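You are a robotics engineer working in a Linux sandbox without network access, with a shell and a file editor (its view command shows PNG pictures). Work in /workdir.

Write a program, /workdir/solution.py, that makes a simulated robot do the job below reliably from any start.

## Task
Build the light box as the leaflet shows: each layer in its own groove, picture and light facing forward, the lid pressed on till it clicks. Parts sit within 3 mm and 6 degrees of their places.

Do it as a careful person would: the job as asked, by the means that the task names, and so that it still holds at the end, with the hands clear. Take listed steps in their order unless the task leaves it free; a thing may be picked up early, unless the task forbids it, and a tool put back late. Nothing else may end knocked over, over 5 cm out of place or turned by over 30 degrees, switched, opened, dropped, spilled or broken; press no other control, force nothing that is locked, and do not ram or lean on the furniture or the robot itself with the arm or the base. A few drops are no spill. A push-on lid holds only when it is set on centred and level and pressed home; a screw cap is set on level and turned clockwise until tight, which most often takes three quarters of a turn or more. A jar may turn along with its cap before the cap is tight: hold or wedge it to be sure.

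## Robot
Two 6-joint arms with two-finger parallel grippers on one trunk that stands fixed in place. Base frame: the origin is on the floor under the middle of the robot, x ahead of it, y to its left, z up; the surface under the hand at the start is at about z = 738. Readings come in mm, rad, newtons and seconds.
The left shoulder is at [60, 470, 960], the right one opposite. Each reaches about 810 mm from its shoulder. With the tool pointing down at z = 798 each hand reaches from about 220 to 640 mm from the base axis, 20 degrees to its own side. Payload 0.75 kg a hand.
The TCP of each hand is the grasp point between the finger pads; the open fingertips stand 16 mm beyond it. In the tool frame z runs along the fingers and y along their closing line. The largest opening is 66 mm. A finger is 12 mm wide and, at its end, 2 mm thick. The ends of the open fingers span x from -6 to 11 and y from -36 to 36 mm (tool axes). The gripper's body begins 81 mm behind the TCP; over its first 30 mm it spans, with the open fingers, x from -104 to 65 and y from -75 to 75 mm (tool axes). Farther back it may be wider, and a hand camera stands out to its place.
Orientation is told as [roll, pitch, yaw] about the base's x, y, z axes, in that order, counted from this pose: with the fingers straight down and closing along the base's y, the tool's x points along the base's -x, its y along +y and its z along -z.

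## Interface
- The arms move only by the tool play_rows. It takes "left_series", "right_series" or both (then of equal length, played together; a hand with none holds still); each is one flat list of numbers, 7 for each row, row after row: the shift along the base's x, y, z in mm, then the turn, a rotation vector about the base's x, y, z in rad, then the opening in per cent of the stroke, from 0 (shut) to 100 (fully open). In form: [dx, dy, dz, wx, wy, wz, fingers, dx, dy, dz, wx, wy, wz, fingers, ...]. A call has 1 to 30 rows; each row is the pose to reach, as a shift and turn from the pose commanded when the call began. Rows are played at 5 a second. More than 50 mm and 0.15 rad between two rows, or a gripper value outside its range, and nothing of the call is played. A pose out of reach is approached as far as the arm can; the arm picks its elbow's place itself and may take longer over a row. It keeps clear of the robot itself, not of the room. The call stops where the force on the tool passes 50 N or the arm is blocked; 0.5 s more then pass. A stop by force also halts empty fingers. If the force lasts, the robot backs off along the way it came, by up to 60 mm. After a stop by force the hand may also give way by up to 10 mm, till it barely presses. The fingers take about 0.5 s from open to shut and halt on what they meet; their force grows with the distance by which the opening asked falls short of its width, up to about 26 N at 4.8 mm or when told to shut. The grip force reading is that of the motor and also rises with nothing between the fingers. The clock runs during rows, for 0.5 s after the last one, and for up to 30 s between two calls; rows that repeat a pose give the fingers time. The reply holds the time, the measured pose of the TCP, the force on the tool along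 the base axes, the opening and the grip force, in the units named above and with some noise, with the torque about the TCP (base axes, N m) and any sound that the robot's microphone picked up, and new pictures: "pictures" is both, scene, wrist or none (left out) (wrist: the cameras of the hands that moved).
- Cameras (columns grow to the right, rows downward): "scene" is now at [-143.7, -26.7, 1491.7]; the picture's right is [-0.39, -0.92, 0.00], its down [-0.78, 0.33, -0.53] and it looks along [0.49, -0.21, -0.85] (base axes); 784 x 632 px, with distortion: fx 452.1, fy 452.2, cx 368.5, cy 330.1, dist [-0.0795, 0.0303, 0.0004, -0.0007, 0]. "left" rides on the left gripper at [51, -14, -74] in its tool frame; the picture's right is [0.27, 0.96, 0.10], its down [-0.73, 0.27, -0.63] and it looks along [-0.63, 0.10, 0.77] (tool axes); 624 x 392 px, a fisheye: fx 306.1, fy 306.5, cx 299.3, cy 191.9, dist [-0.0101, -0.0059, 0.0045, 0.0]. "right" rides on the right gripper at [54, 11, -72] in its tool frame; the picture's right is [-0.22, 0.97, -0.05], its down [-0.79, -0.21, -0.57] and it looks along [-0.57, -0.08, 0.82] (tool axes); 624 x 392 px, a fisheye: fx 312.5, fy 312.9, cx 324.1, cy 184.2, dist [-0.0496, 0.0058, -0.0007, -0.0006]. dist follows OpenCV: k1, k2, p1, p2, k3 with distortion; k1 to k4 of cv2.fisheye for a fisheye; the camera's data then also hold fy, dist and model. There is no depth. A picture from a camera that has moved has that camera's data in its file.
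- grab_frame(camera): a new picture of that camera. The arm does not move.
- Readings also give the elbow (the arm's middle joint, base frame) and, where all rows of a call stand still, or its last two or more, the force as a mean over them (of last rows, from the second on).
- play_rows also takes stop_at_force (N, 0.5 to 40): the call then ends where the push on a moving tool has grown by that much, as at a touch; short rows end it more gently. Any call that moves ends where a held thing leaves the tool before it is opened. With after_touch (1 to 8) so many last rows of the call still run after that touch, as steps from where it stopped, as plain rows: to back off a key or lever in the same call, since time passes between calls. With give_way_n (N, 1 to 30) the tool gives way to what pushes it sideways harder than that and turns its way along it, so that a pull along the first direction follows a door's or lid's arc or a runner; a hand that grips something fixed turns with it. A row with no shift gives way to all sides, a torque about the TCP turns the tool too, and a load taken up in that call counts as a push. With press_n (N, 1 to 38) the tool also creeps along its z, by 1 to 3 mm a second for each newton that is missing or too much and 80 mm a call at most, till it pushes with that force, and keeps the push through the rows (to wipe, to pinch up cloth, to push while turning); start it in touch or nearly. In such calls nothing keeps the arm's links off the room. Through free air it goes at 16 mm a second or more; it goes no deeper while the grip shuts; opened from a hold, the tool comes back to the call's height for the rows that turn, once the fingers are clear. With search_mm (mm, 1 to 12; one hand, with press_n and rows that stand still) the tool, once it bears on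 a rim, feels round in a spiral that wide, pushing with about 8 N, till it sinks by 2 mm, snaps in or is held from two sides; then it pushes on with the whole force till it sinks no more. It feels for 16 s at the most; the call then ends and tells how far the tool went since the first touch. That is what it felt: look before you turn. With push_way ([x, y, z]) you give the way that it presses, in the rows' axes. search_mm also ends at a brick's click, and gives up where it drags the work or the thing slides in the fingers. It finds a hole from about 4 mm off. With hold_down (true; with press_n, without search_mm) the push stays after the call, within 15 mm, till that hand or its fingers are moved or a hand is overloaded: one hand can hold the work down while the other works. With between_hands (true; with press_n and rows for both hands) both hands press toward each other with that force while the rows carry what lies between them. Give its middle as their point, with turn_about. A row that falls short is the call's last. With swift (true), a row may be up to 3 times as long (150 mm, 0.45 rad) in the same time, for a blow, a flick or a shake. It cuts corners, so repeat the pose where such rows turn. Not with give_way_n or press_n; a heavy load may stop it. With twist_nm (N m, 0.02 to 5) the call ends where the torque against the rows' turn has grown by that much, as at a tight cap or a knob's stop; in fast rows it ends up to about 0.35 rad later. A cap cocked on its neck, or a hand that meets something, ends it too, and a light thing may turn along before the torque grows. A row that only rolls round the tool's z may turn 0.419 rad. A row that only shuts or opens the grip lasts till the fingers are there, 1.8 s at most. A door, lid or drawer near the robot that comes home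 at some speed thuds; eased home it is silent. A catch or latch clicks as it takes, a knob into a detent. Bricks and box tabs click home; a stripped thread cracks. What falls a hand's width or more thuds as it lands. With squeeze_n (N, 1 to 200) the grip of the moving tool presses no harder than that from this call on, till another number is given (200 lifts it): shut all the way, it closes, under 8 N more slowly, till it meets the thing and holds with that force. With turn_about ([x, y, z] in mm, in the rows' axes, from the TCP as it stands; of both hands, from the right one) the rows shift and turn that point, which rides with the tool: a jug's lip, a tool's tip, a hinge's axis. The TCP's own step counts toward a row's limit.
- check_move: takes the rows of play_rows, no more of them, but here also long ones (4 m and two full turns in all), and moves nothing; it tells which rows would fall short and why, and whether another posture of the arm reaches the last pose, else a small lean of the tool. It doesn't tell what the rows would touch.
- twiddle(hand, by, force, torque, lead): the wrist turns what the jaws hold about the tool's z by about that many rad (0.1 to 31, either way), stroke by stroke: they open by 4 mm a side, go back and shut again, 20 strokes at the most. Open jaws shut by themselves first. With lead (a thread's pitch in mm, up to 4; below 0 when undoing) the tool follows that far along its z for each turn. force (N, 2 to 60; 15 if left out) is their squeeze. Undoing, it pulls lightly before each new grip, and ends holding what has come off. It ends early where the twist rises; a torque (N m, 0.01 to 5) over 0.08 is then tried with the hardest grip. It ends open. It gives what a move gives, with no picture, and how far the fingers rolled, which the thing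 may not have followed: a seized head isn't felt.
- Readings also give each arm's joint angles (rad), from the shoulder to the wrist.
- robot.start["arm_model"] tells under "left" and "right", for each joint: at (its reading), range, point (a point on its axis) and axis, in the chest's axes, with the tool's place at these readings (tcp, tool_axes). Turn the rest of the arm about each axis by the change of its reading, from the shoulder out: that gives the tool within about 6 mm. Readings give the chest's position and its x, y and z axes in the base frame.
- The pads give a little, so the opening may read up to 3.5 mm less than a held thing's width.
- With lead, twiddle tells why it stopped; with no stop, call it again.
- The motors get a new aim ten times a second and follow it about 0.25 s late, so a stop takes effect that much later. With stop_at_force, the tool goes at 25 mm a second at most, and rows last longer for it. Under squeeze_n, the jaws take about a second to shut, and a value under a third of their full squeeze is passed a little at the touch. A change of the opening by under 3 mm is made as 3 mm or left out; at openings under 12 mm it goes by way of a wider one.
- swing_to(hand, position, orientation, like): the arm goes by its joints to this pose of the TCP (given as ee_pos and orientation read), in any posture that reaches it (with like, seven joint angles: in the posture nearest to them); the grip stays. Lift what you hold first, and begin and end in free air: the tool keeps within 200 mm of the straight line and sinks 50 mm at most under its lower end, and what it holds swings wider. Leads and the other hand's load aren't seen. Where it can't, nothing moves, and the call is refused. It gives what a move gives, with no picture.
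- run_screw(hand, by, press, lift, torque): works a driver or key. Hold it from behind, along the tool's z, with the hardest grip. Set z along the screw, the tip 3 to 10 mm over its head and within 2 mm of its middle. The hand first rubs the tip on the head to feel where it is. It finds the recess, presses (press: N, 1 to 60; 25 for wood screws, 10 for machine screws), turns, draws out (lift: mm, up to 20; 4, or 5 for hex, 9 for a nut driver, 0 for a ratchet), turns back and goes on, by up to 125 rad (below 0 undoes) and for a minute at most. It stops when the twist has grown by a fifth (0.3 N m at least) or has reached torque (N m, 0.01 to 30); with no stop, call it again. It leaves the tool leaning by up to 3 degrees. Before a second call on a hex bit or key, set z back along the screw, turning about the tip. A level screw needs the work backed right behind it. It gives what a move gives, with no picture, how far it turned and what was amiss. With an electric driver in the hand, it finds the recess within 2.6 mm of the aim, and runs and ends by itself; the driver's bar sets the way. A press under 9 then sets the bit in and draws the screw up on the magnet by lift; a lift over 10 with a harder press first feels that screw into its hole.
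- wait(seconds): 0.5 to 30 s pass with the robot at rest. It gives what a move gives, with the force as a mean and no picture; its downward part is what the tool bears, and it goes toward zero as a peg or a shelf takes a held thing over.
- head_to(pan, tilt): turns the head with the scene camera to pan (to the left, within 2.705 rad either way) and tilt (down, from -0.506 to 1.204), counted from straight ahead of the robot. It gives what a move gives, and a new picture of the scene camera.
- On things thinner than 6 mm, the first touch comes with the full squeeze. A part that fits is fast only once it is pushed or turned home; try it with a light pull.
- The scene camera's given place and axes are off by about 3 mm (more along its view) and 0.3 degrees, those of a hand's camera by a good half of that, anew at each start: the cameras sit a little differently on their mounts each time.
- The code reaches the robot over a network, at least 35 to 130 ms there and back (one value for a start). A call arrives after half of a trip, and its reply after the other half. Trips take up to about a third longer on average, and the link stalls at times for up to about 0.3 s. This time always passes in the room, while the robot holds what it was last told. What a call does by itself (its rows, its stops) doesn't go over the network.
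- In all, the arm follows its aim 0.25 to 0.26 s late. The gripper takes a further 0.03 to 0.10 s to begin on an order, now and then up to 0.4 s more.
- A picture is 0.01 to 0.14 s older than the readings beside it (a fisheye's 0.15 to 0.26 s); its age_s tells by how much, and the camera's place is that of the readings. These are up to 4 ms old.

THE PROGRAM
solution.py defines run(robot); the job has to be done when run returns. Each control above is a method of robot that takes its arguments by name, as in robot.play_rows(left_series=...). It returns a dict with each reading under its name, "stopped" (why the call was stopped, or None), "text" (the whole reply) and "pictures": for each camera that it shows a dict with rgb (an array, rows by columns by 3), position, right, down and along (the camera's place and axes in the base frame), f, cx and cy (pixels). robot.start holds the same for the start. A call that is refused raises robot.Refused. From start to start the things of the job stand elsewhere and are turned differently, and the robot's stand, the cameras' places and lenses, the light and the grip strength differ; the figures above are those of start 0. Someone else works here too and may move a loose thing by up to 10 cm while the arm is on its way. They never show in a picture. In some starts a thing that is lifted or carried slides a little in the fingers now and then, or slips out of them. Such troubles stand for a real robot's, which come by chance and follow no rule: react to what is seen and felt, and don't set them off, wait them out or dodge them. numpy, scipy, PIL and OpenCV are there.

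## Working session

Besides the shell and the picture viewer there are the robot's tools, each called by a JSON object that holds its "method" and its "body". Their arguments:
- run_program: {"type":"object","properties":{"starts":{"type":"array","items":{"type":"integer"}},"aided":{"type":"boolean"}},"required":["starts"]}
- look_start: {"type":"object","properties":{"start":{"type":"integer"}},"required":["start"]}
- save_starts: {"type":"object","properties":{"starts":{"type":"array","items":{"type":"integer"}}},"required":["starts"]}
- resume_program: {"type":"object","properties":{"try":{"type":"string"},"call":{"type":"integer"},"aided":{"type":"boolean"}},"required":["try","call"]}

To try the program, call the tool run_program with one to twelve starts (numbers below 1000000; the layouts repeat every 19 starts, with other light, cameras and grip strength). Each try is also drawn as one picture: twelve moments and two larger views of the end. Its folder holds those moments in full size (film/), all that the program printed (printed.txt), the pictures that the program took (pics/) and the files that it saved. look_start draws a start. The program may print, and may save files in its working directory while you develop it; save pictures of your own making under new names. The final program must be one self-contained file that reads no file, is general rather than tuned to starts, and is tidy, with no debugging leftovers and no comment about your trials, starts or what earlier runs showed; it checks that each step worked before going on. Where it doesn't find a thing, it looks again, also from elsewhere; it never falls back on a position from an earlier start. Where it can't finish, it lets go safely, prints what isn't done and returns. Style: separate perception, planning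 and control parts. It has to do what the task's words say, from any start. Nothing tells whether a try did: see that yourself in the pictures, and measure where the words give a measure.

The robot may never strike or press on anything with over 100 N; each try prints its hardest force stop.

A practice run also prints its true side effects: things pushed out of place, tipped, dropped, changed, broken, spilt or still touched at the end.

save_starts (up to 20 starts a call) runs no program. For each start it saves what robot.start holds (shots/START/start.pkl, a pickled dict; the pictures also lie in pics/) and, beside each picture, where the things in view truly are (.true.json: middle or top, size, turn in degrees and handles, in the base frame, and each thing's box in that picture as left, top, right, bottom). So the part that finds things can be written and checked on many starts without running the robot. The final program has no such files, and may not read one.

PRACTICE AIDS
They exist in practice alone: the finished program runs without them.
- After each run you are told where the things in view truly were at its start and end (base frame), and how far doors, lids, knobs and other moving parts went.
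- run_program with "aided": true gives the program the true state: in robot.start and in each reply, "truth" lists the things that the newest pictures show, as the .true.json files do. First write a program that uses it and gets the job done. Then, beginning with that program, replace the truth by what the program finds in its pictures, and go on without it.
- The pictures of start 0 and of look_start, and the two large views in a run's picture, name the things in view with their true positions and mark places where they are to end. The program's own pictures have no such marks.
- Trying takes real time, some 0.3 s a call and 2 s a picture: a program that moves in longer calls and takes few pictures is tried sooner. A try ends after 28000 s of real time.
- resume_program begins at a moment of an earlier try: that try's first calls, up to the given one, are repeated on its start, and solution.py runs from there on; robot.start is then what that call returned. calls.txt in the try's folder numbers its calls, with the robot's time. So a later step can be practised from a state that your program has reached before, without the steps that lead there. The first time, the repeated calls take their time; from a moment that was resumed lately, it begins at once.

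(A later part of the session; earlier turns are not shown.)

{"method": "run_program", "body": {"starts": [380000,380020,380040,380060,380080,380100,380120,380140,380160,380180,380200,380220]}}

```text
start 380000: the program ran to its end; ended at 538 s after 331 calls; force stops 0; side effects: none; picture: runs/024_start380000/film.png
truly, at the start (base frame, mm): fir tree layer middle [327.0, -45.0, 797.0], turned -104.0 degrees; light panel middle [515.0, -53.0, 797.0], turned 81.0 degrees; stag layer middle [452.0, 41.0, 797.0], turned -105.0 degrees; hill layer middle [435.0, -448.0, 797.0], turned -105.0 degrees; clear pane middle [237.0, -397.0, 797.0], turned -105.0 degrees; night sky layer middle [304.0, -532.0, 797.0], turned -105.0 degrees; light box lid middle [278.0, -233.0, 761.0], turned 84.0 degrees; light box case middle [408.0, -254.0, 803.0], turned -105.0 degrees; light box leaflet middle [634.0, -509.0, 875.0], turned -99.0 degrees; top plate middle [620.0, 481.0, 760.0], turned -105.0 degrees; hand wheel middle [646.0, 620.0, 774.0], turned 167.0 degrees; grey project board middle [366.0, -243.0, 751.0], turned -105.0 degrees; press parts board middle [699.0, 523.0, 756.0], turned -105.0 degrees; black thumb nut middle [730.0, 594.0, 754.0], turned -105.0 degrees; pressure block middle [711.0, 394.0, 758.0], turned -63.0 degrees; foil roll middle [763.0, 444.0, 771.0], turned 165.0 degrees
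truly, at the end (base frame, mm): fir tree layer middle [401.0, -252.0, 807.0], turned -105.0 degrees; stag layer middle [390.0, -248.0, 807.0], turned -104.0 degrees; hill layer middle [412.0, -254.0, 807.0], turned -104.0 degrees; clear pane middle [379.0, -246.0, 807.0], turned -105.0 degrees; light box lid middle [408.0, -253.0, 867.0], turned 75.0 degrees; light box leaflet middle [634.0, -509.0, 875.0], turned -99.0 degrees; light box case middle [408.0, -253.0, 803.0], turned -105.0 degrees
The light box is built.

start 380020: the program ran to its end; ended at 578 s after 353 calls; force stops 0; side effects: none; picture: runs/024_start380020/film.png
truly, at the start (base frame, mm): fir tree layer middle [375.0, 102.0, 803.0], turned -89.0 degrees; light panel middle [564.0, 139.0, 803.0], turned 93.0 degrees; stag layer middle [473.0, 217.0, 803.0], turned -89.0 degrees; hill layer middle [585.0, -257.0, 803.0], turned -89.0 degrees; clear pane middle [384.0, -260.0, 803.0], turned -89.0 degrees; night sky layer middle [482.0, -373.0, 803.0], turned -89.0 degrees; light box lid middle [383.0, -75.0, 767.0], turned 91.0 degrees; light box case middle [508.0, -77.0, 808.0], turned -89.0 degrees; grey project board middle [465.0, -78.0, 757.0], turned -89.0 degrees
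truly, at the end (base frame, mm): fir tree layer middle [502.0, -77.0, 812.0], turned -89.0 degrees; stag layer middle [490.0, -77.0, 812.0], turned -89.0 degrees; hill layer middle [514.0, -76.0, 812.0], turned -89.0 degrees; clear pane middle [478.0, -77.0, 812.0], turned -89.0 degrees; light box lid middle [508.0, -77.0, 872.0], turned 91.0 degrees; top plate middle [517.0, 687.0, 766.0], turned -89.0 degrees; hand wheel middle [505.0, 830.0, 780.0], turned -179.0 degrees; pressure block middle [600.0, 674.0, 764.0], turned -63.0 degrees
The light box is built.

start 380040: the program ran to its end; ended at 539 s after 345 calls; force stops 0; side effects: none; picture: runs/024_start380040/film.png
truly, at the start (base frame, mm): fir tree layer middle [317.0, 219.0, 798.0], turned -78.0 degrees; light panel middle [515.0, 302.0, 798.0], turned 102.0 degrees; stag layer middle [392.0, 355.0, 798.0], turned -78.0 degrees; hill layer middle [601.0, -99.0, 798.0], turned -78.0 degrees; clear pane middle [408.0, -134.0, 798.0], turned -80.0 degrees; night sky layer middle [521.0, -237.0, 798.0], turned -78.0 degrees; light box lid middle [353.0, 49.0, 761.0], turned 112.0 degrees; light box case middle [487.0, 66.0, 804.0], turned -78.0 degrees; grey project board middle [444.0, 57.0, 751.0], turned -78.0 degrees
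truly, at the end (base frame, mm): fir tree layer middle [480.0, 64.0, 808.0], turned -78.0 degrees; stag layer middle [468.0, 62.0, 808.0], turned -78.0 degrees; hill layer middle [491.0, 67.0, 808.0], turned -78.0 degrees; clear pane middle [457.0, 60.0, 808.0], turned -78.0 degrees; light box lid middle [487.0, 66.0, 869.0], turned 102.0 degrees; top plate middle [342.0, 814.0, 760.0], turned -78.0 degrees; pressure block middle [430.0, 768.0, 758.0], turned -71.0 degrees; foil roll middle [491.0, 847.0, 771.0], turned -168.0 degrees; press parts board middle [395.0, 890.0, 756.0], turned -78.0 degrees
The light box is built.

start 380060: the program ran to its end; ended at 582 s after 372 calls; force stops 0; side effects: none; picture: runs/024_start380060/film.png
truly, at the start (base frame, mm): fir tree layer middle [420.0, 3.0, 800.0], turned -96.0 degrees; light panel middle [621.0, 19.0, 800.0], turned 84.0 degrees; stag layer middle [525.0, 104.0, 800.0], turned -96.0 degrees; hill layer middle [581.0, -369.0, 800.0], turned -96.0 degrees; clear pane middle [382.0, -348.0, 800.0], turned -96.0 degrees; night sky layer middle [468.0, -469.0, 800.0], turned -96.0 degrees; light box lid middle [382.0, -189.0, 765.0], turned 91.0 degrees; light box case middle [524.0, -186.0, 805.0], turned -96.0 degrees; grey project board middle [483.0, -181.0, 755.0], turned -96.0 degrees
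truly, at the end (base frame, mm): fir tree layer middle [518.0, -185.0, 809.0], turned -96.0 degrees; stag layer middle [507.0, -183.0, 809.0], turned -96.0 degrees; hill layer middle [529.0, -186.0, 809.0], turned -96.0 degrees; clear pane middle [495.0, -183.0, 809.0], turned -96.0 degrees; light box lid middle [524.0, -185.0, 867.0], turned 84.0 degrees; top plate middle [626.0, 570.0, 765.0], turned -96.0 degrees
The light box is built.

start 380080: the program ran to its end; ended at 536 s after 322 calls; force stops 0; side effects: none; picture: runs/024_start380080/film.png
truly, at the start (base frame, mm): fir tree layer middle [352.0, 166.0, 794.0], turned -83.0 degrees; light panel middle [534.0, 229.0, 794.0], turned 101.0 degrees; stag layer middle [441.0, 296.0, 794.0], turned -83.0 degrees; hill layer middle [606.0, -182.0, 794.0], turned -83.0 degrees; clear pane middle [398.0, -206.0, 794.0], turned -83.0 degrees; night sky layer middle [511.0, -313.0, 794.0], turned -83.0 degrees; light box lid middle [359.0, 32.0, 757.0], turned -167.0 degrees; light box case middle [508.0, -5.0, 800.0], turned -83.0 degrees; grey project board middle [464.0, -10.0, 746.0], turned -83.0 degrees
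truly, at the end (base frame, mm): fir tree layer middle [502.0, -5.0, 804.0], turned -83.0 degrees; stag layer middle [489.0, -7.0, 804.0], turned -83.0 degrees; hill layer middle [513.0, -4.0, 804.0], turned -83.0 degrees; clear pane middle [478.0, -7.0, 804.0], turned -83.0 degrees; light box lid middle [508.0, -4.0, 866.0], turned -84.0 degrees; top plate middle [407.0, 718.0, 755.0], turned -98.0 degrees; pressure block middle [481.0, 671.0, 753.0], turned -98.0 degrees; foil roll middle [557.0, 698.0, 766.0], turned 172.0 degrees; press parts board middle [482.0, 771.0, 751.0], turned -98.0 degrees
The light box is built.

start 380100: the program ran to its end; ended at 504 s after 323 calls; force stops 0; side effects: none; picture: runs/024_start380100/film.png
truly, at the start (base frame, mm): fir tree layer middle [322.0, 18.0, 788.0], turned -94.0 degrees; light panel middle [523.0, 41.0, 788.0], turned 86.0 degrees; stag layer middle [429.0, 122.0, 788.0], turned -94.0 degrees; hill layer middle [496.0, -350.0, 788.0], turned -94.0 degrees; clear pane middle [294.0, -335.0, 788.0], turned -94.0 degrees; night sky layer middle [385.0, -454.0, 788.0], turned -94.0 degrees; light box lid middle [298.0, -157.0, 753.0], turned 86.0 degrees; light box case middle [433.0, -168.0, 794.0], turned -94.0 degrees; light box leaflet middle [703.0, -332.0, 854.0], turned -103.0 degrees; grey project board middle [391.0, -164.0, 743.0], turned -94.0 degrees
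truly, at the end (base frame, mm): fir tree layer middle [426.0, -168.0, 797.0], turned -94.0 degrees; stag layer middle [415.0, -167.0, 797.0], turned -94.0 degrees; hill layer middle [437.0, -168.0, 797.0], turned -94.0 degrees; clear pane middle [403.0, -166.0, 797.0], turned -94.0 degrees; light box lid middle [433.0, -168.0, 856.0], turned 86.0 degrees; top plate middle [519.0, 598.0, 750.0], turned -94.0 degrees; hand wheel middle [520.0, 728.0, 763.0], turned 176.0 degrees; pressure block middle [580.0, 551.0, 749.0], turned -104.0 degrees; press parts board middle [583.0, 648.0, 747.0], turned -94.0 degrees
The light box is built.

start 380120: the program ran to its end; ended at 552 s after 329 calls; force stops 0; side effects: none; picture: runs/024_start380120/film.png
truly, at the start (base frame, mm): fir tree layer middle [351.0, 100.0, 799.0], turned -104.0 degrees; light panel middle [561.0, 89.0, 799.0], turned 77.0 degrees; stag layer middle [474.0, 188.0, 799.0], turned -103.0 degrees; hill layer middle [466.0, -301.0, 799.0], turned -103.0 degrees; clear pane middle [269.0, -254.0, 799.0], turned -103.0 degrees; night sky layer middle [337.0, -388.0, 799.0], turned -103.0 degrees; light box lid middle [312.0, -86.0, 763.0], turned -98.0 degrees; light box case middle [436.0, -107.0, 804.0], turned -103.0 degrees; grey project board middle [394.0, -97.0, 753.0], turned -103.0 degrees; light box leaflet middle [671.0, -306.0, 869.0], turned -105.0 degrees
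truly, at the end (base frame, mm): fir tree layer middle [429.0, -104.0, 808.0], turned -103.0 degrees; stag layer middle [418.0, -102.0, 808.0], turned -103.0 degrees; hill layer middle [440.0, -107.0, 808.0], turned -103.0 degrees; clear pane middle [407.0, -99.0, 808.0], turned -103.0 degrees; light box lid middle [436.0, -106.0, 868.0], turned -104.0 degrees
The light box is built.

start 380140: the program ran to its end; ended at 554 s after 341 calls; force stops 0; side effects: none; picture: runs/024_start380140/film.png
truly, at the start (base frame, mm): fir tree layer middle [368.0, 13.0, 805.0], turned -103.0 degrees; light panel middle [578.0, 2.0, 805.0], turned 76.0 degrees; stag layer middle [494.0, 102.0, 805.0], turned -103.0 degrees; hill layer middle [484.0, -395.0, 805.0], turned -104.0 degrees; clear pane middle [278.0, -345.0, 805.0], turned -104.0 degrees; night sky layer middle [354.0, -483.0, 805.0], turned -104.0 degrees; light box lid middle [325.0, -157.0, 769.0], turned 72.0 degrees; light box case middle [450.0, -197.0, 811.0], turned -104.0 degrees; grey project board middle [407.0, -186.0, 759.0], turned -104.0 degrees; light box leaflet middle [712.0, -384.0, 878.0], turned -97.0 degrees
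truly, at the end (base frame, mm): fir tree layer middle [443.0, -194.0, 815.0], turned -104.0 degrees; stag layer middle [433.0, -192.0, 815.0], turned -104.0 degrees; hill layer middle [454.0, -197.0, 815.0], turned -103.0 degrees; clear pane middle [420.0, -189.0, 815.0], turned -103.0 degrees; light box lid middle [450.0, -196.0, 876.0], turned 77.0 degrees
The light box is built.

start 380160: the program ran to its end; ended at 566 s after 345 calls; force stops 0; side effects: none; picture: runs/024_start380160/film.png
truly, at the start (base frame, mm): fir tree layer middle [392.0, 144.0, 804.0], turned -84.0 degrees; light panel middle [588.0, 203.0, 804.0], turned 96.0 degrees; stag layer middle [479.0, 267.0, 804.0], turned -84.0 degrees; hill layer middle [631.0, -192.0, 804.0], turned -84.0 degrees; clear pane middle [429.0, -213.0, 804.0], turned -84.0 degrees; night sky layer middle [538.0, -316.0, 804.0], turned -84.0 degrees; light box lid middle [412.0, -21.0, 768.0], turned 107.0 degrees; light box case middle [536.0, -22.0, 809.0], turned -84.0 degrees; top plate middle [476.0, 740.0, 767.0], turned -84.0 degrees; grey project board middle [494.0, -26.0, 758.0], turned -84.0 degrees; hand wheel middle [451.0, 882.0, 781.0], turned -174.0 degrees; pressure block middle [563.0, 742.0, 765.0], turned -98.0 degrees; press parts board middle [536.0, 808.0, 763.0], turned -84.0 degrees; black thumb nut middle [540.0, 886.0, 761.0], turned -84.0 degrees; foil roll middle [625.0, 756.0, 778.0], turned -174.0 degrees
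truly, at the end (base frame, mm): fir tree layer middle [526.0, -20.0, 813.0], turned -84.0 degrees; stag layer middle [515.0, -21.0, 813.0], turned -84.0 degrees; hill layer middle [538.0, -19.0, 813.0], turned -84.0 degrees; clear pane middle [503.0, -24.0, 813.0], turned -84.0 degrees; light box lid middle [533.0, -20.0, 872.0], turned 96.0 degrees; top plate middle [476.0, 740.0, 767.0], turned -84.0 degrees; pressure block middle [563.0, 742.0, 765.0], turned -98.0 degrees
The light box is built.

start 380180: the program ran to its end; ended at 559 s after 342 calls; force stops 0; side effects: none; picture: runs/024_start380180/film.png
truly, at the start (base frame, mm): fir tree layer middle [349.0, 70.0, 794.0], turned -87.0 degrees; light panel middle [552.0, 116.0, 794.0], turned 92.0 degrees; stag layer middle [447.0, 187.0, 794.0], turned -88.0 degrees; hill layer middle [567.0, -281.0, 794.0], turned -88.0 degrees; clear pane middle [364.0, -290.0, 794.0], turned -88.0 degrees; night sky layer middle [469.0, -399.0, 794.0], turned -88.0 degrees; light box lid middle [348.0, -110.0, 759.0], turned 92.0 degrees; light box case middle [485.0, -105.0, 800.0], turned -88.0 degrees; grey project board middle [443.0, -106.0, 749.0], turned -88.0 degrees
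truly, at the end (base frame, mm): fir tree layer middle [478.0, -106.0, 804.0], turned -88.0 degrees; stag layer middle [467.0, -107.0, 804.0], turned -87.0 degrees; hill layer middle [489.0, -106.0, 804.0], turned -88.0 degrees; clear pane middle [455.0, -107.0, 804.0], turned -88.0 degrees; light box lid middle [485.0, -105.0, 863.0], turned 92.0 degrees; top plate middle [471.0, 656.0, 758.0], turned -88.0 degrees; hand wheel middle [454.0, 806.0, 774.0], turned -178.0 degrees; pressure block middle [551.0, 650.0, 757.0], turned -83.0 degrees; press parts board middle [539.0, 723.0, 754.0], turned -88.0 degrees
The light box is built.

start 380200: the program ran to its end; ended at 542 s after 326 calls; force stops 0; side effects: none; picture: runs/024_start380200/film.png
truly, at the start (base frame, mm): fir tree layer middle [351.0, 33.0, 796.0], turned -97.0 degrees; light panel middle [566.0, 45.0, 796.0], turned 83.0 degrees; stag layer middle [467.0, 136.0, 796.0], turned -97.0 degrees; hill layer middle [512.0, -362.0, 796.0], turned -97.0 degrees; clear pane middle [305.0, -335.0, 796.0], turned -97.0 degrees; night sky layer middle [390.0, -464.0, 796.0], turned -97.0 degrees; light box lid middle [347.0, -152.0, 760.0], turned 79.0 degrees; light box case middle [460.0, -168.0, 802.0], turned -97.0 degrees; grey project board middle [416.0, -162.0, 750.0], turned -97.0 degrees; hand wheel middle [584.0, 732.0, 773.0], turned 173.0 degrees; top plate middle [606.0, 644.0, 755.0], turned -111.0 degrees; press parts board middle [650.0, 639.0, 754.0], turned -97.0 degrees; pressure block middle [638.0, 514.0, 757.0], turned -104.0 degrees; black thumb nut middle [673.0, 715.0, 752.0], turned -97.0 degrees; light box leaflet middle [723.0, -296.0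, 877.0], turned -95.0 degrees; foil roll middle [726.0, 567.0, 770.0], turned 173.0 degrees
truly, at the end (base frame, mm): fir tree layer middle [452.0, -167.0, 806.0], turned -97.0 degrees; stag layer middle [441.0, -166.0, 806.0], turned -98.0 degrees; hill layer middle [464.0, -169.0, 806.0], turned -97.0 degrees; clear pane middle [429.0, -164.0, 806.0], turned -97.0 degrees; light box lid middle [460.0, -168.0, 867.0], turned 82.0 degrees; hand wheel middle [584.0, 732.0, 773.0], turned 173.0 degrees; top plate middle [606.0, 644.0, 755.0], turned -111.0 degrees
The light box is built.

start 380220: the program ran to its end; ended at 522 s after 331 calls; force stops 0; side effects: none; picture: runs/024_start380220/film.png
truly, at the start (base frame, mm): fir tree layer middle [335.0, -22.0, 792.0], turned -93.0 degrees; light panel middle [539.0, 4.0, 792.0], turned 87.0 degrees; stag layer middle [441.0, 85.0, 792.0], turned -93.0 degrees; hill layer middle [517.0, -394.0, 792.0], turned -94.0 degrees; clear pane middle [313.0, -382.0, 792.0], turned -93.0 degrees; night sky layer middle [407.0, -502.0, 792.0], turned -93.0 degrees; light box lid middle [296.0, -203.0, 756.0], turned 88.0 degrees; light box case middle [450.0, -210.0, 798.0], turned -93.0 degrees; grey project board middle [408.0, -207.0, 746.0], turned -93.0 degrees; light box leaflet middle [716.0, -399.0, 864.0], turned -94.0 degrees
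truly, at the end (base frame, mm): fir tree layer middle [443.0, -208.0, 801.0], turned -93.0 degrees; stag layer middle [432.0, -208.0, 801.0], turned -93.0 degrees; hill layer middle [454.0, -209.0, 801.0], turned -93.0 degrees; clear pane middle [420.0, -208.0, 801.0], turned -93.0 degrees; light box lid middle [450.0, -209.0, 861.0], turned 87.0 degrees; top plate middle [521.0, 555.0, 754.0], turned -93.0 degrees; hand wheel middle [519.0, 689.0, 767.0], turned 177.0 degrees; pressure block middle [592.0, 553.0, 752.0], turned -56.0 degrees; press parts board middle [586.0, 609.0, 750.0], turned -93.0 degrees
The light box is built.
```

```bash
cd /workdir && sed -n 420,900p solution.py
```

```text
        self.loose, self.seated, self.holders = {}, {}, {}

    def note(self, name, place):
        self.loose[name] = place
        if name != "lid":
            self.holders[name] = upright(place)

    def in_case(self, place):
        return bool(np.all(np.abs((inv(self.case) @ place)[:2, 3]) < CASE_HALF * self.scale))

    def seat(self, groove, height=0.0):
        """The place of a layer in a groove, or of the lid (groove None), raised by a height."""
        x, z = (0, CASE_HEIGHT - LID_SKIRT) if groove is None else (GROOVES[groove].x, CASE_FLOOR)
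        return self.case @ shift(x * self.scale, 0, z * self.scale + height)

    def things(self, without=()):
        """Name and pose of all that is not in a hand."""
        things = [("case", self.case)] + list(self.loose.items()) + [("holder", T) for T in self.holders.values()]
        things += [(name, self.seat(groove)) for name, groove in self.seated.items()]
        return [(name, T) for name, T in things if name not in without]


# ======================================================================== perception: pictures and colours

def sample(image, px):
    """Bilinear values of an image at an array of pixels."""
    flat = np.clip(px, -1e4, 1e4).reshape(-1, 2)
    padded = np.zeros((len(flat) // 2048 + 1, 2048, 2), np.float32)
    padded.reshape(-1, 2)[:len(flat)] = flat
    values = cv2.remap(image, padded, None, cv2.INTER_LINEAR, borderMode=cv2.BORDER_REPLICATE)
    return values.reshape((-1,) + image.shape[2:])[:len(flat)].reshape(px.shape[:-1] + image.shape[2:])


def ramp(value, zero, one):
    return np.clip((value - zero) / (one - zero), 0, 1)


class View:
    """A picture with its lens. `colour` is balanced so that the room's light grey reads 1."""

    def __init__(self, picture):
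        self.height, self.width = picture["rgb"].shape[:2]
        self.focal = np.array([picture["f"], picture.get("fy", picture["f"])])
        self.centre = np.array([picture["cx"], picture["cy"]])
        self.dist = np.array(picture.get("dist", np.zeros(5)), float)
        self.fisheye = picture.get("model") == "fisheye"
        axes = np.column_stack([picture["right"], picture["down"], picture["along"]])
        self.told = pose(Rotation.from_matrix(axes).as_matrix(), picture["position"])
        colour = cv2.GaussianBlur(picture["rgb"].astype(np.float32), (0, 0), 0.6)
        self.colour = colour / self.light_grey(colour[::4, ::4].reshape(-1, 3) + 1)
        self.grey = self.colour.mean(2)

    @staticmethod
    def light_grey(pixels):
        level = pixels.min(1)
        pixels = pixels[level > 0.6 * np.percentile(level, 95)]
        grey = np.median(pixels[pixels.min(1) >= np.median(pixels.min(1))], 0)
        for _ in range(2):
            tint = np.ptp(np.log(pixels / grey), axis=1)
            grey = np.median(pixels[tint <= max(0.1, np.percentile(tint, 20))], 0)
        return grey

    def bend(self, angle):
        k, a = self.dist, np.minimum(angle * angle, 1.7)
        return 1 + a * (k[0] + a * (k[1] + a * (k[2] + a * k[3])))

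    def project(self, points):
        """Pixels of points given in the camera's axes."""
        x, y, z = np.moveaxis(points, -1, 0)
        if self.fisheye:
            r = np.maximum(np.hypot(x, y), 1e-9)
            angle = np.arctan2(r, z)
            gain = angle * self.bend(angle) / r
            a, b = x * gain, y * gain
        else:
            k = self.dist
            x, y = x / np.maximum(z, 1e-3), y / np.maximum(z, 1e-3)
            r = np.minimum(x * x + y * y, 3.0)
            gain = 1 + r * (k[0] + r * (k[1] + r * k[4]))
            a = x * gain + 2 * k[2] * x * y + k[3] * (r + 2 * x * x)
            b = y * gain + 2 * k[3] * x * y + k[2] * (r + 2 * y * y)
        return np.stack([a, b], -1) * self.focal + self.centre

    def inside(self, px, margin=3):
        within = np.all((px > margin) & (px < np.array([self.width, self.height]) - 1 - margin), -1)
        return within & (norm(px - self.centre) < 0.48 * self.width) if self.fisheye else within


HUES = {"night": (226, 18, 0.22), "hill": (288, 33, 0.16), "fir": (148, 35, 0.2), "stag": (44, 16, 0.34),
        "panel": (50, 20, 0.14), "brass": (42, 16, 0.4), "wood": (36, 18, 0.16)}


def likeness(look, colour, boost=1.0):
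    """How much balanced colours look like a material, from 0 to 1. `boost` makes up for a weak tint."""
    r, g, b = np.moveaxis(colour, -1, 0)
    level = (r + g + b) / 3
    cos, sin = r - (g + b) / 2, (g - b) * 0.866
    tint = boost * np.hypot(cos, sin) / (np.maximum(np.maximum(r, g), b) + 0.05)
    if look in HUES:
        hue, width, least = HUES[look]
        off = np.abs((np.arctan2(sin, cos) / DEG - hue + 180) % 360 - 180)
        return ramp(off, 1.5 * width, 0.8 * width) * ramp(tint, 0.6 * least, 1.3 * least)
    if look == "dark":
        return ramp(level, 0.7, 0.5) * ramp(tint, 0.35, 0.2)
    return ramp(level, 0.35, 0.7) * ramp(tint, 0.4, 0.25)


def edge_merit(look, inside, outside):
    """How well the colours on the two sides of an edge suit it."""
    rise = inside.mean(-1) - outside.mean(-1)
    if look == "crease":
        return np.ones_like(rise)
    if look == "brighter":
        return 1.0 * (rise > 0)
    if look == "darker":
        return (rise < 0) * (0.3 + 0.7 * ramp(inside.mean(-1), 0.9, 0.6))
    if look == "dark":
        return likeness(look, inside) * np.where(rise < 0, 1.0, 0.6)
    if look in PICTURES + ("brass",):
        own = likeness(look, inside) * (1 - 0.7 * likeness(look, outside))
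        return own if look == "brass" else np.maximum(own, 0.1 + 0.25 * likeness("pale", inside))
    return 0.25 + 0.75 * likeness("pale", inside)


# ======================================================================== perception: fitting shapes to edges

class Frame:
    """A pose, parent @ T @ tail, that a fit may adjust between T and tail.

    `spread` holds the standard deviations of turn, shift and scale there, or is a square root of their covariance.
    """

    def __init__(self, T, spread=(), parent=None, tail=np.eye(4)):
        self.parent, self.tail = parent, tail
        self.reset(T, spread)

    def reset(self, T, spread):
        self.T, spread = T, np.array(spread, float)
        spread = np.diag(spread)[:, spread > 0] if spread.ndim == 1 else spread
        self.basis = np.vstack([spread, np.zeros((7 - len(spread), spread.shape[1]))])
        self.x = np.zeros(spread.shape[1])
        self.covariance = self.basis @ self.basis.T

    def local(self):
        return self.T @ untwist(self.basis @ self.x) @ self.tail

    def world(self):
        return self.local() if self.parent is None else self.parent.world() @ self.local()

    def growth(self):
        return 1 + self.basis[6] @ self.x


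Body = namedtuple("Body", "shape frame scale")
Shot = namedtuple("Shot", "view frame")
Match = namedtuple("Match", "share count")


def placing(body):
    return body.frame.world() @ np.diag([body.scale * body.frame.growth()] * 3 + [1.0])


def hidden(bodies, eye, points):
    """Which points have one of the bodies between them and the eye."""
    blocked = np.zeros(len(points), bool)
    points = points + 0.7 * unit(eye - points)
    for body in bodies:
        back = np.linalg.inv(placing(body))
        start = apply(back, points)
        way = apply(back, eye) - start
        for planes in body.shape.solids:
            height, rate = start @ planes[:, :3].T + planes[:, 3] + 0.15, way @ planes[:, :3].T + 1e-9
            cut = -height / rate
            blocked |= np.where(rate < 0, cut, 0).max(1, initial=0) < np.where(rate > 0, cut, 1).min(1, initial=1)
    return blocked


class Trace:
    """The edge points of a body that a shot shows, with their pixels and outward directions."""

    def __init__(self, shot, body, screens):
        self.shot, self.body = shot, body
        shape, view = body.shape, shot.view
        eye, place = shot.frame.world()[:3, 3], placing(body)
        to_eye = unit(apply(np.linalg.inv(place), eye) - shape.point)
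        index = np.flatnonzero(((shape.face * to_eye).sum(1) > 0) & ((shape.beyond * to_eye).sum(1) < shape.limit))
        points = shape.point[index]
        px = self.pixels(points)
        step = (self.pixels(points + 0.1 * shape.step[index]) - px) * 10
        normal = unit(step[:, ::-1] * [-1, 1])
        inward = ((self.pixels(points + 0.1 * shape.inward[index]) - px) * normal).sum(1) * 10
        keep = view.inside(px) & (np.abs(inward) * shape.span[index] > 2.8)
        keep[keep] = ~hidden(screens, eye, apply(place, points[keep]))
        self.points, self.px, self.look = points[keep], px[keep], shape.look[index][keep]
        self.normal = -(normal * np.sign(inward)[:, None])[keep]
        self.weight = (shape.weight[index] * np.minimum(1, norm(step) / 2.5))[keep]

    def pixels(self, points):
        return self.shot.view.project(apply(inv(self.shot.frame.world()) @ placing(self.body), points))

    def offsets(self):
        """How far the points have moved outward since the trace was made."""
        return ((self.pixels(self.points) - self.px) * self.normal).sum(1)

    def peaks(self, reach, count):
        """Outward offsets and merits of the best edges in the picture near each point."""
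        along = np.arange(-reach - 2.5, reach + 2.6, 0.5)
        line = self.px[:, None] + self.normal[:, None] * along[:, None]
        side = (self.normal[:, ::-1] * [-1, 1])[:, None]
        profile = sum(sample(self.shot.view.colour, line + k * side) for k in (-1, 0, 1)) / 3
        slope = norm(profile[:, 2:] - profile[:, :-2])[:, 3:-3]
        before, middle, after = slope[:, :-2], slope[:, 1:-1], slope[:, 2:]
        inside, outside = profile[:, 2:-8], profile[:, 9:-1]
        merit = (middle > before) & (middle >= after)
        merit = merit * middle ** 2 / (middle ** 2 + (0.03 + 0.035 * profile[:, 5:-5].mean(-1)) ** 2)
        for look in set(self.look):
            rows = self.look == look
            merit[rows] *= edge_merit(look, inside[rows], outside[rows])
        merit *= (middle / (ndimage.maximum_filter1d(middle, 11, axis=1) + 1e-6)) ** 0.5
        offset = along[5:-5] + 0.25 * (before - after) / np.minimum(before - 2 * middle + after, -1e-6)
        best = np.argsort(-merit, 1)[:, :count]
        return np.take_along_axis(offset, best, 1), np.take_along_axis(merit, best, 1)

    def match(self):
        """The share of the visible edge that lies on an edge of the picture, and how much is visible."""
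        if not len(self.px):
            return Match(0.0, 0.0)
        offset, merit = self.peaks(2, 2)
        hit = (ramp(merit, 0.1, 0.4) * ramp(np.abs(offset), 1.3, 0.7)).max(1)
        return Match(hit @ self.weight / self.weight.sum(), self.weight.sum())


class Fit:
    """Adjusts frames until the edges of the bodies lie on the edges in the shots."""

    def __init__(self, shots, bodies, frames, screens=()):
        self.shots, self.bodies, self.frames = shots, bodies, frames
        self.screens = list(bodies) + list(screens)
        self.cuts = np.cumsum([len(frame.x) for frame in frames])[:-1]

    def get(self):
        return np.concatenate([frame.x for frame in self.frames])

    def put(self, x):
        for frame, part in zip(self.frames, np.split(x, self.cuts)):
            frame.x = part

    def traces(self):
        return [Trace(shot, body, self.screens) for shot in self.shots for body in self.bodies]

    def jacobian(self, measure):
        x, rest, columns = self.get(), measure(), []
        for step in np.eye(len(x)) * 1e-3:
            self.put(x + step)
            columns.append((measure() - rest) / 1e-3)
        self.put(x)
        return np.stack(columns, -1)

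    def sweep(self, reach):
        """Wide search: slides and turns the edge pattern over the first shot, by up to `reach` pixels."""
        trace = self.traces()[0]
        if len(trace.px) < 10:
            return self
        view = trace.shot.view
        level = np.log(view.grey + 0.1)
        slope = np.dstack([ndimage.gaussian_filter(level, 1.4, order) for order in ((0, 1), (1, 0))])
        slope /= norm(slope)[..., None] + 0.04
        some = slice(None, None, max(1, len(trace.px) // 130))
        sign = np.where(trace.look == "brighter", -1, 1) * trace.weight
        middle = trace.px.mean(0)
        slides = grid(*[np.arange(-reach, reach + 1, 2)] * 2)
        spread, best, target = trace.px - middle, -np.inf, trace.px
        steps = np.arange(-(reach // 16), reach // 16 + 1)
        for turn, zoom in grid(steps * 1.6 * DEG, 1 + steps[np.abs(steps) < 3] * 0.028):
            pattern = middle + zoom * spread @ rz(turn)[:2, :2].T
            px = pattern[some] + slides[:, None]
            score = (np.einsum("spk,pk->sp", sample(slope, px), trace.normal[some]) * view.inside(px)) @ sign[some]
            if score.max() > best:
                best, target = score.max(), pattern + slides[score.argmax()]
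        for _ in range(3):
            J = self.jacobian(lambda: trace.pixels(trace.points).ravel()) / 8
            x, miss = self.get(), (target - trace.pixels(trace.points)).ravel() / 8
            self.put(x + np.linalg.solve(J.T @ J + np.eye(len(x)), J.T @ miss - x))
        return self

    def climb(self, reach, guesses=1, finest=0.7):
        """Lets guesses from the frames' spreads settle on edges within `reach` pixels, and keeps the best."""
        traces = [trace for trace in self.traces() if len(trace.px)]
        if not traces:
            return self
        J = self.jacobian(lambda: np.concatenate([trace.offsets() for trace in traces]))
        found = [trace.peaks(reach, 2 + int(reach) // 6) for trace in traces]
        offset, merit = (np.concatenate(part).astype(np.float32) for part in zip(*found))
        merit *= np.concatenate([trace.weight for trace in traces])[:, None]
        start, size = self.get(), J.shape[1]
        outer = (J[:, :, None] * J[:, None, :]).reshape(len(J), -1)
        room = np.linalg.cholesky(np.linalg.inv(np.eye(size) + J.T @ J / len(J) / (0.6 * reach) ** 2))
        x = start + np.random.default_rng(0).normal(size=(guesses, size)) @ room.T * (np.arange(guesses) > 0)[:, None]
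        for width in np.geomspace(max(finest, min(0.6 * reach, 4.0)), finest, 9):
            miss = offset - ((x - start) @ J.T).astype(np.float32)[..., None]
            pull = merit * np.exp(-0.5 * np.minimum((miss / np.float32(width)) ** 2, 60))
            best = np.argsort(0.5 * (x * x).sum(1) - pull.max(2).sum(1))[:max(1, int(0.6 * len(x)))]
            x, miss, pull = x[best], miss[best], pull[best]
            weight = pull.max(2) / max(width, 1.0) ** 2
            miss = (pull ** 2 * miss).sum(2) / ((pull ** 2).sum(2) + 1e-20)
            stiffness = (weight @ outer).reshape(-1, size, size) + np.eye(size)
            x = x + np.linalg.solve(stiffness, ((weight * miss) @ J - x)[..., None])[..., 0]
        self.put(x[0])
        doubt = np.linalg.inv(stiffness[0])
        for frame, rows in zip(self.frames, np.split(np.arange(size), self.cuts)):
            frame.covariance = frame.basis @ doubt[np.ix_(rows, rows)] @ frame.basis.T
        return self

    def settle(self, reach=4):
        if reach > 8:
            self.climb(reach, 600, 1.3)
        return self.climb(min(reach, 7), 150).climb(3).climb(2)

    def match(self):
        shares, counts = np.array([trace.match() for trace in self.traces()]).T
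        return Match(shares @ counts / max(counts.sum(), 1e-9), counts.sum())

    def solve(self, reach, good, tries=5, slide=0):
        """Settles from one guess after another until a good share of the edges match, and keeps the best."""
        start, random, best = self.get(), np.random.default_rng(0), None
        for attempt in range(tries):
            self.put(start + min(attempt, 1) * random.normal(size=len(start)))
            if slide:
                self.sweep(slide)
            match = self.settle(reach).match()
            score = match.count * (match.share - 0.3) - 0.5 * self.get() @ self.get()
            if best is None or score > best[0]:
                best = score, self.get(), match
            if best[2].share > good:
                break
        self.put(best[1])
        return self.climb(2).match()


# ======================================================================== perception: finding things from afar

def spots(x, y, z):
    return grid(*(np.atleast_1d(axis) for axis in (x, y, z)))


def signature(name):
    """What a thing looks like from the front: (look, points, weight), with weights under 0 where the look ends."""
    across, upward = np.linspace(-56, 56, 7), np.linspace(25, 85, 4)
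    face = spots(0, across, upward + 5)
    around = np.vstack([spots(0, across, 112), spots(0, (-76, 76), upward)])

    def ring(x, y, z):
        return np.vstack([spots((-x, x), across, z), spots((-30, 0, 30), (-y, y), z)])

    if name == "case":
        return [("dark", spots(38, (-50, 0, 50), (30, 65, 100)), 0.3), ("dark", spots((-30, 10), (-30, 30), 9), 0.2),
                ("wood", spots(np.linspace(-38, 30, 7), (-66, 66), CASE_HEIGHT), 0.3),
                ("wood", spots(-42, (-65, 65), (20, 50, 80, 105)), 0.2),
                ("dark", spots(-54, across, 0), -0.3), ("dark", spots(53, across, CASE_HEIGHT), -0.15),
                ("dark", spots((-40, 40), (-95, 95), 60), -0.2)]
    if name == "lid":
        return [("dark", ring(39, 71, LID_HEIGHT), 0.6), ("dark", ring(58, 90, 6), -0.6),
                ("brass", spots((-4, 4), (-4, 4), 25), 0.4)]
    if name == "panel back":
        rim = np.vstack([spots(0, (-38, 38), (26, 36, 46)), spots(0, (-20, 0, 20), 60)])
        return [("dark", spots(0, (-21, 0, 21), (29, 43)), 0.5), ("pale", rim, 0.25), ("dark", rim, -0.3),
                ("pale", spots(0, across, (70, 90)), 0.15), ("ridge", spots(0, across, 101), 0.1),
                ("dark", face[face[:, 2] > 60], -0.8)]
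    if name == "pane":
        return [("glass", face, 0.6), ("glass", around, -0.6), ("ridge", spots(0, across, 100), 0.4)]
    if name in ("night", "panel"):
        return [(name, face, 1.0), (name, around, -1.0)]
    bars = np.vstack([spots(0, across, 95), spots(0, (-62, 62), upward)])
    return [(name, bars, 1.0), (name, around, -0.6), (name, spots(0, across[1:-1], 78), -0.5)]


LEAST_SCORE = {"case": 0.6, "panel": 0.8, "panel back": 0.78, "night": 0.55, "pane": 0.35, "lid": 0.5}


class Floorplan:
    """Slides the signature of a thing over the level of the board in one picture."""

    CELL, RIM = 3.0, 40

    def __init__(self, shot, level, low, high):
        self.shot, self.level, self.planes, self.maps = shot, level, {}, {}
        axes = [np.arange(a - self.CELL * self.RIM, b + self.CELL * self.RIM, self.CELL) for a, b in zip(low, high)]
        self.cells = grid(*axes, [0]).reshape(len(axes[0]), -1, 3)
        self.middle = tuple(slice(len(axis) // 3, 2 * len(axis) // 3) for axis in axes)

    def map(self, look):
        view = self.shot.view
        if look not in self.maps:
            if look == "ridge":
                lower = cv2.morphologyEx(view.grey, cv2.MORPH_OPEN, np.ones((7, 1), np.uint8))
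                found = cv2.dilate(ramp(view.grey / (lower + 0.02), 1.03, 1.12), np.ones((2, 1), np.uint8))
            elif look == "blue":
                found = view.colour @ (-2, 1, 1) / (view.grey + 0.05)
            elif look == "glass":
                board = np.median(self.plane("blue", 0)[self.middle][self.plane("pale", 0)[self.middle] > 0.9])
                found = ramp(self.map("blue") - board, 0.02, 0.1) * self.map("pale")
            else:
                found = likeness(look, view.colour, 1.3 if look in FRAMES else 1.0)
            self.maps[look] = found.astype(np.float32)
        return self.maps[look]

    def plane(self, look, height):
        if (look, height) not in self.planes:
            px = self.shot.view.project(apply(inv(self.shot.frame.world()), self.cells + Z * (self.level + height)))
            self.planes[look, height] = sample(self.map(look), px) * self.shot.view.inside(px)
        return self.planes[look, height]

    def scores(self, name, turn, scale):
        """How well a thing with this heading suits each cell, 1 at the most."""
        rim, (rows, columns) = self.RIM, self.cells.shape[:2]
        score = np.zeros((rows - 2 * rim, columns - 2 * rim), np.float32)
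        for look, points, weight in signature(name):
            for x, y, z in scale * points @ rz(turn).T:
                i, j = int(round(x / self.CELL)), int(round(y / self.CELL))
                plane = self.plane(look, round(z))
                score += np.float32(weight / len(points)) * plane[rim + i:rows - rim + i, rim + j:columns - rim + j]
        return cv2.GaussianBlur(score, (0, 0), 0.7)

    def find(self, name, headings, scale=1.0):
        """The likeliest poses of a thing with their scores, the best first."""
        scores = np.array([self.scores(name, turn, scale) for turn in headings])
        best, turns = scores.max(0), headings[scores.argmax(0)]
        peaks = np.argwhere((best == ndimage.maximum_filter(best, 7)) & (best > LEAST_SCORE.get(name, 0.25)))
        return [(best[i, j], pose(rz(turns[i, j]), self.cells[self.RIM + i, self.RIM + j] + Z * self.level))
                for i, j in sorted(peaks, key=lambda peak: -best[tuple(peak)])[:6]]


Drawing = namedtuple("Drawing", "spot colours")


def drawings(shot, plane):
    """The small drawings, with paper all round them, that a shot shows near a plane."""
    cells = grid([0], np.arange(380, -380, -2), np.arange(240, -240, -2)).reshape(380, 240, 3)
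    px = shot.view.project(apply(inv(shot.frame.world()) @ plane, cells))
    seen = sample(shot.view.colour, px) * shot.view.inside(px)[..., None]
    colour = seen / (cv2.blur(cv2.morphologyEx(seen, cv2.MORPH_CLOSE, np.ones((45, 45), np.uint8)), (15, 15)) + 1e-3)
    ink = ndimage.binary_closing(colour.mean(2) < 0.82, np.ones((3, 3)))
    labels, count = ndimage.label(ndimage.binary_opening(ink, np.ones((17, 13))))
    for label in range(1, count + 1):
        blot = labels == label
        if colour[blot].mean() < 0.69 and all(40 < size < 90 for size in np.ptp(cells[blot][:, 1:], axis=0)):
            border = ndimage.binary_dilation(blot, iterations=6) & ~ndimage.binary_dilation(blot, iterations=3)
            dull, bright = np.percentile(seen[border].min(1), (30, 90))
            if dull > 0.8 * bright:
                yield Drawing(cells[blot][:, 1:].mean(0), colour[blot])


def leaflet_steps(shot, plane):
    """The drawings of the steps on the leaflet, in reading order."""
    rows = []
    for drawing in sorted(drawings(shot, plane), key=lambda drawing: -drawing.spot[0]):
        row = next((row for row in rows if np.all(np.abs(row[-1].spot - drawing.spot) < (135, 35))), None)
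        if row:
            row.append(drawing)
        else:
            rows.append([drawing])
    return [drawing for row in sorted(rows, key=lambda row: -row[0].spot[1]) if len(row) > 3 for drawing in row]


# ======================================================================== perception: measuring with the cameras

class ReadingError:
    """Where a hand truly is, as a twist from its reading: a Gaussian process over the joint angles."""

    OFFSET = np.array([12, 12, 12, 20, 20, 20]) * 1e-3
    FLEX = np.array([0, 10, 10, 15, 15, 0]) * 1e-3
    BASE = np.array([0.006] * 3 + [4.0] * 3)
    TOOL = np.array([0.03] * 3 + [3.0] * 3)
    LOCAL = np.array([0.006] * 3 + [1.5] * 3)
    NOISE = np.array([0.002] * 3 + [0.5] * 3)

    def __init__(self, kin):
        self.kin, self.samples = kin, []

    def causes(self, q):
        J, T = self.kin.jacobian(q), self.kin.forward(q)
```

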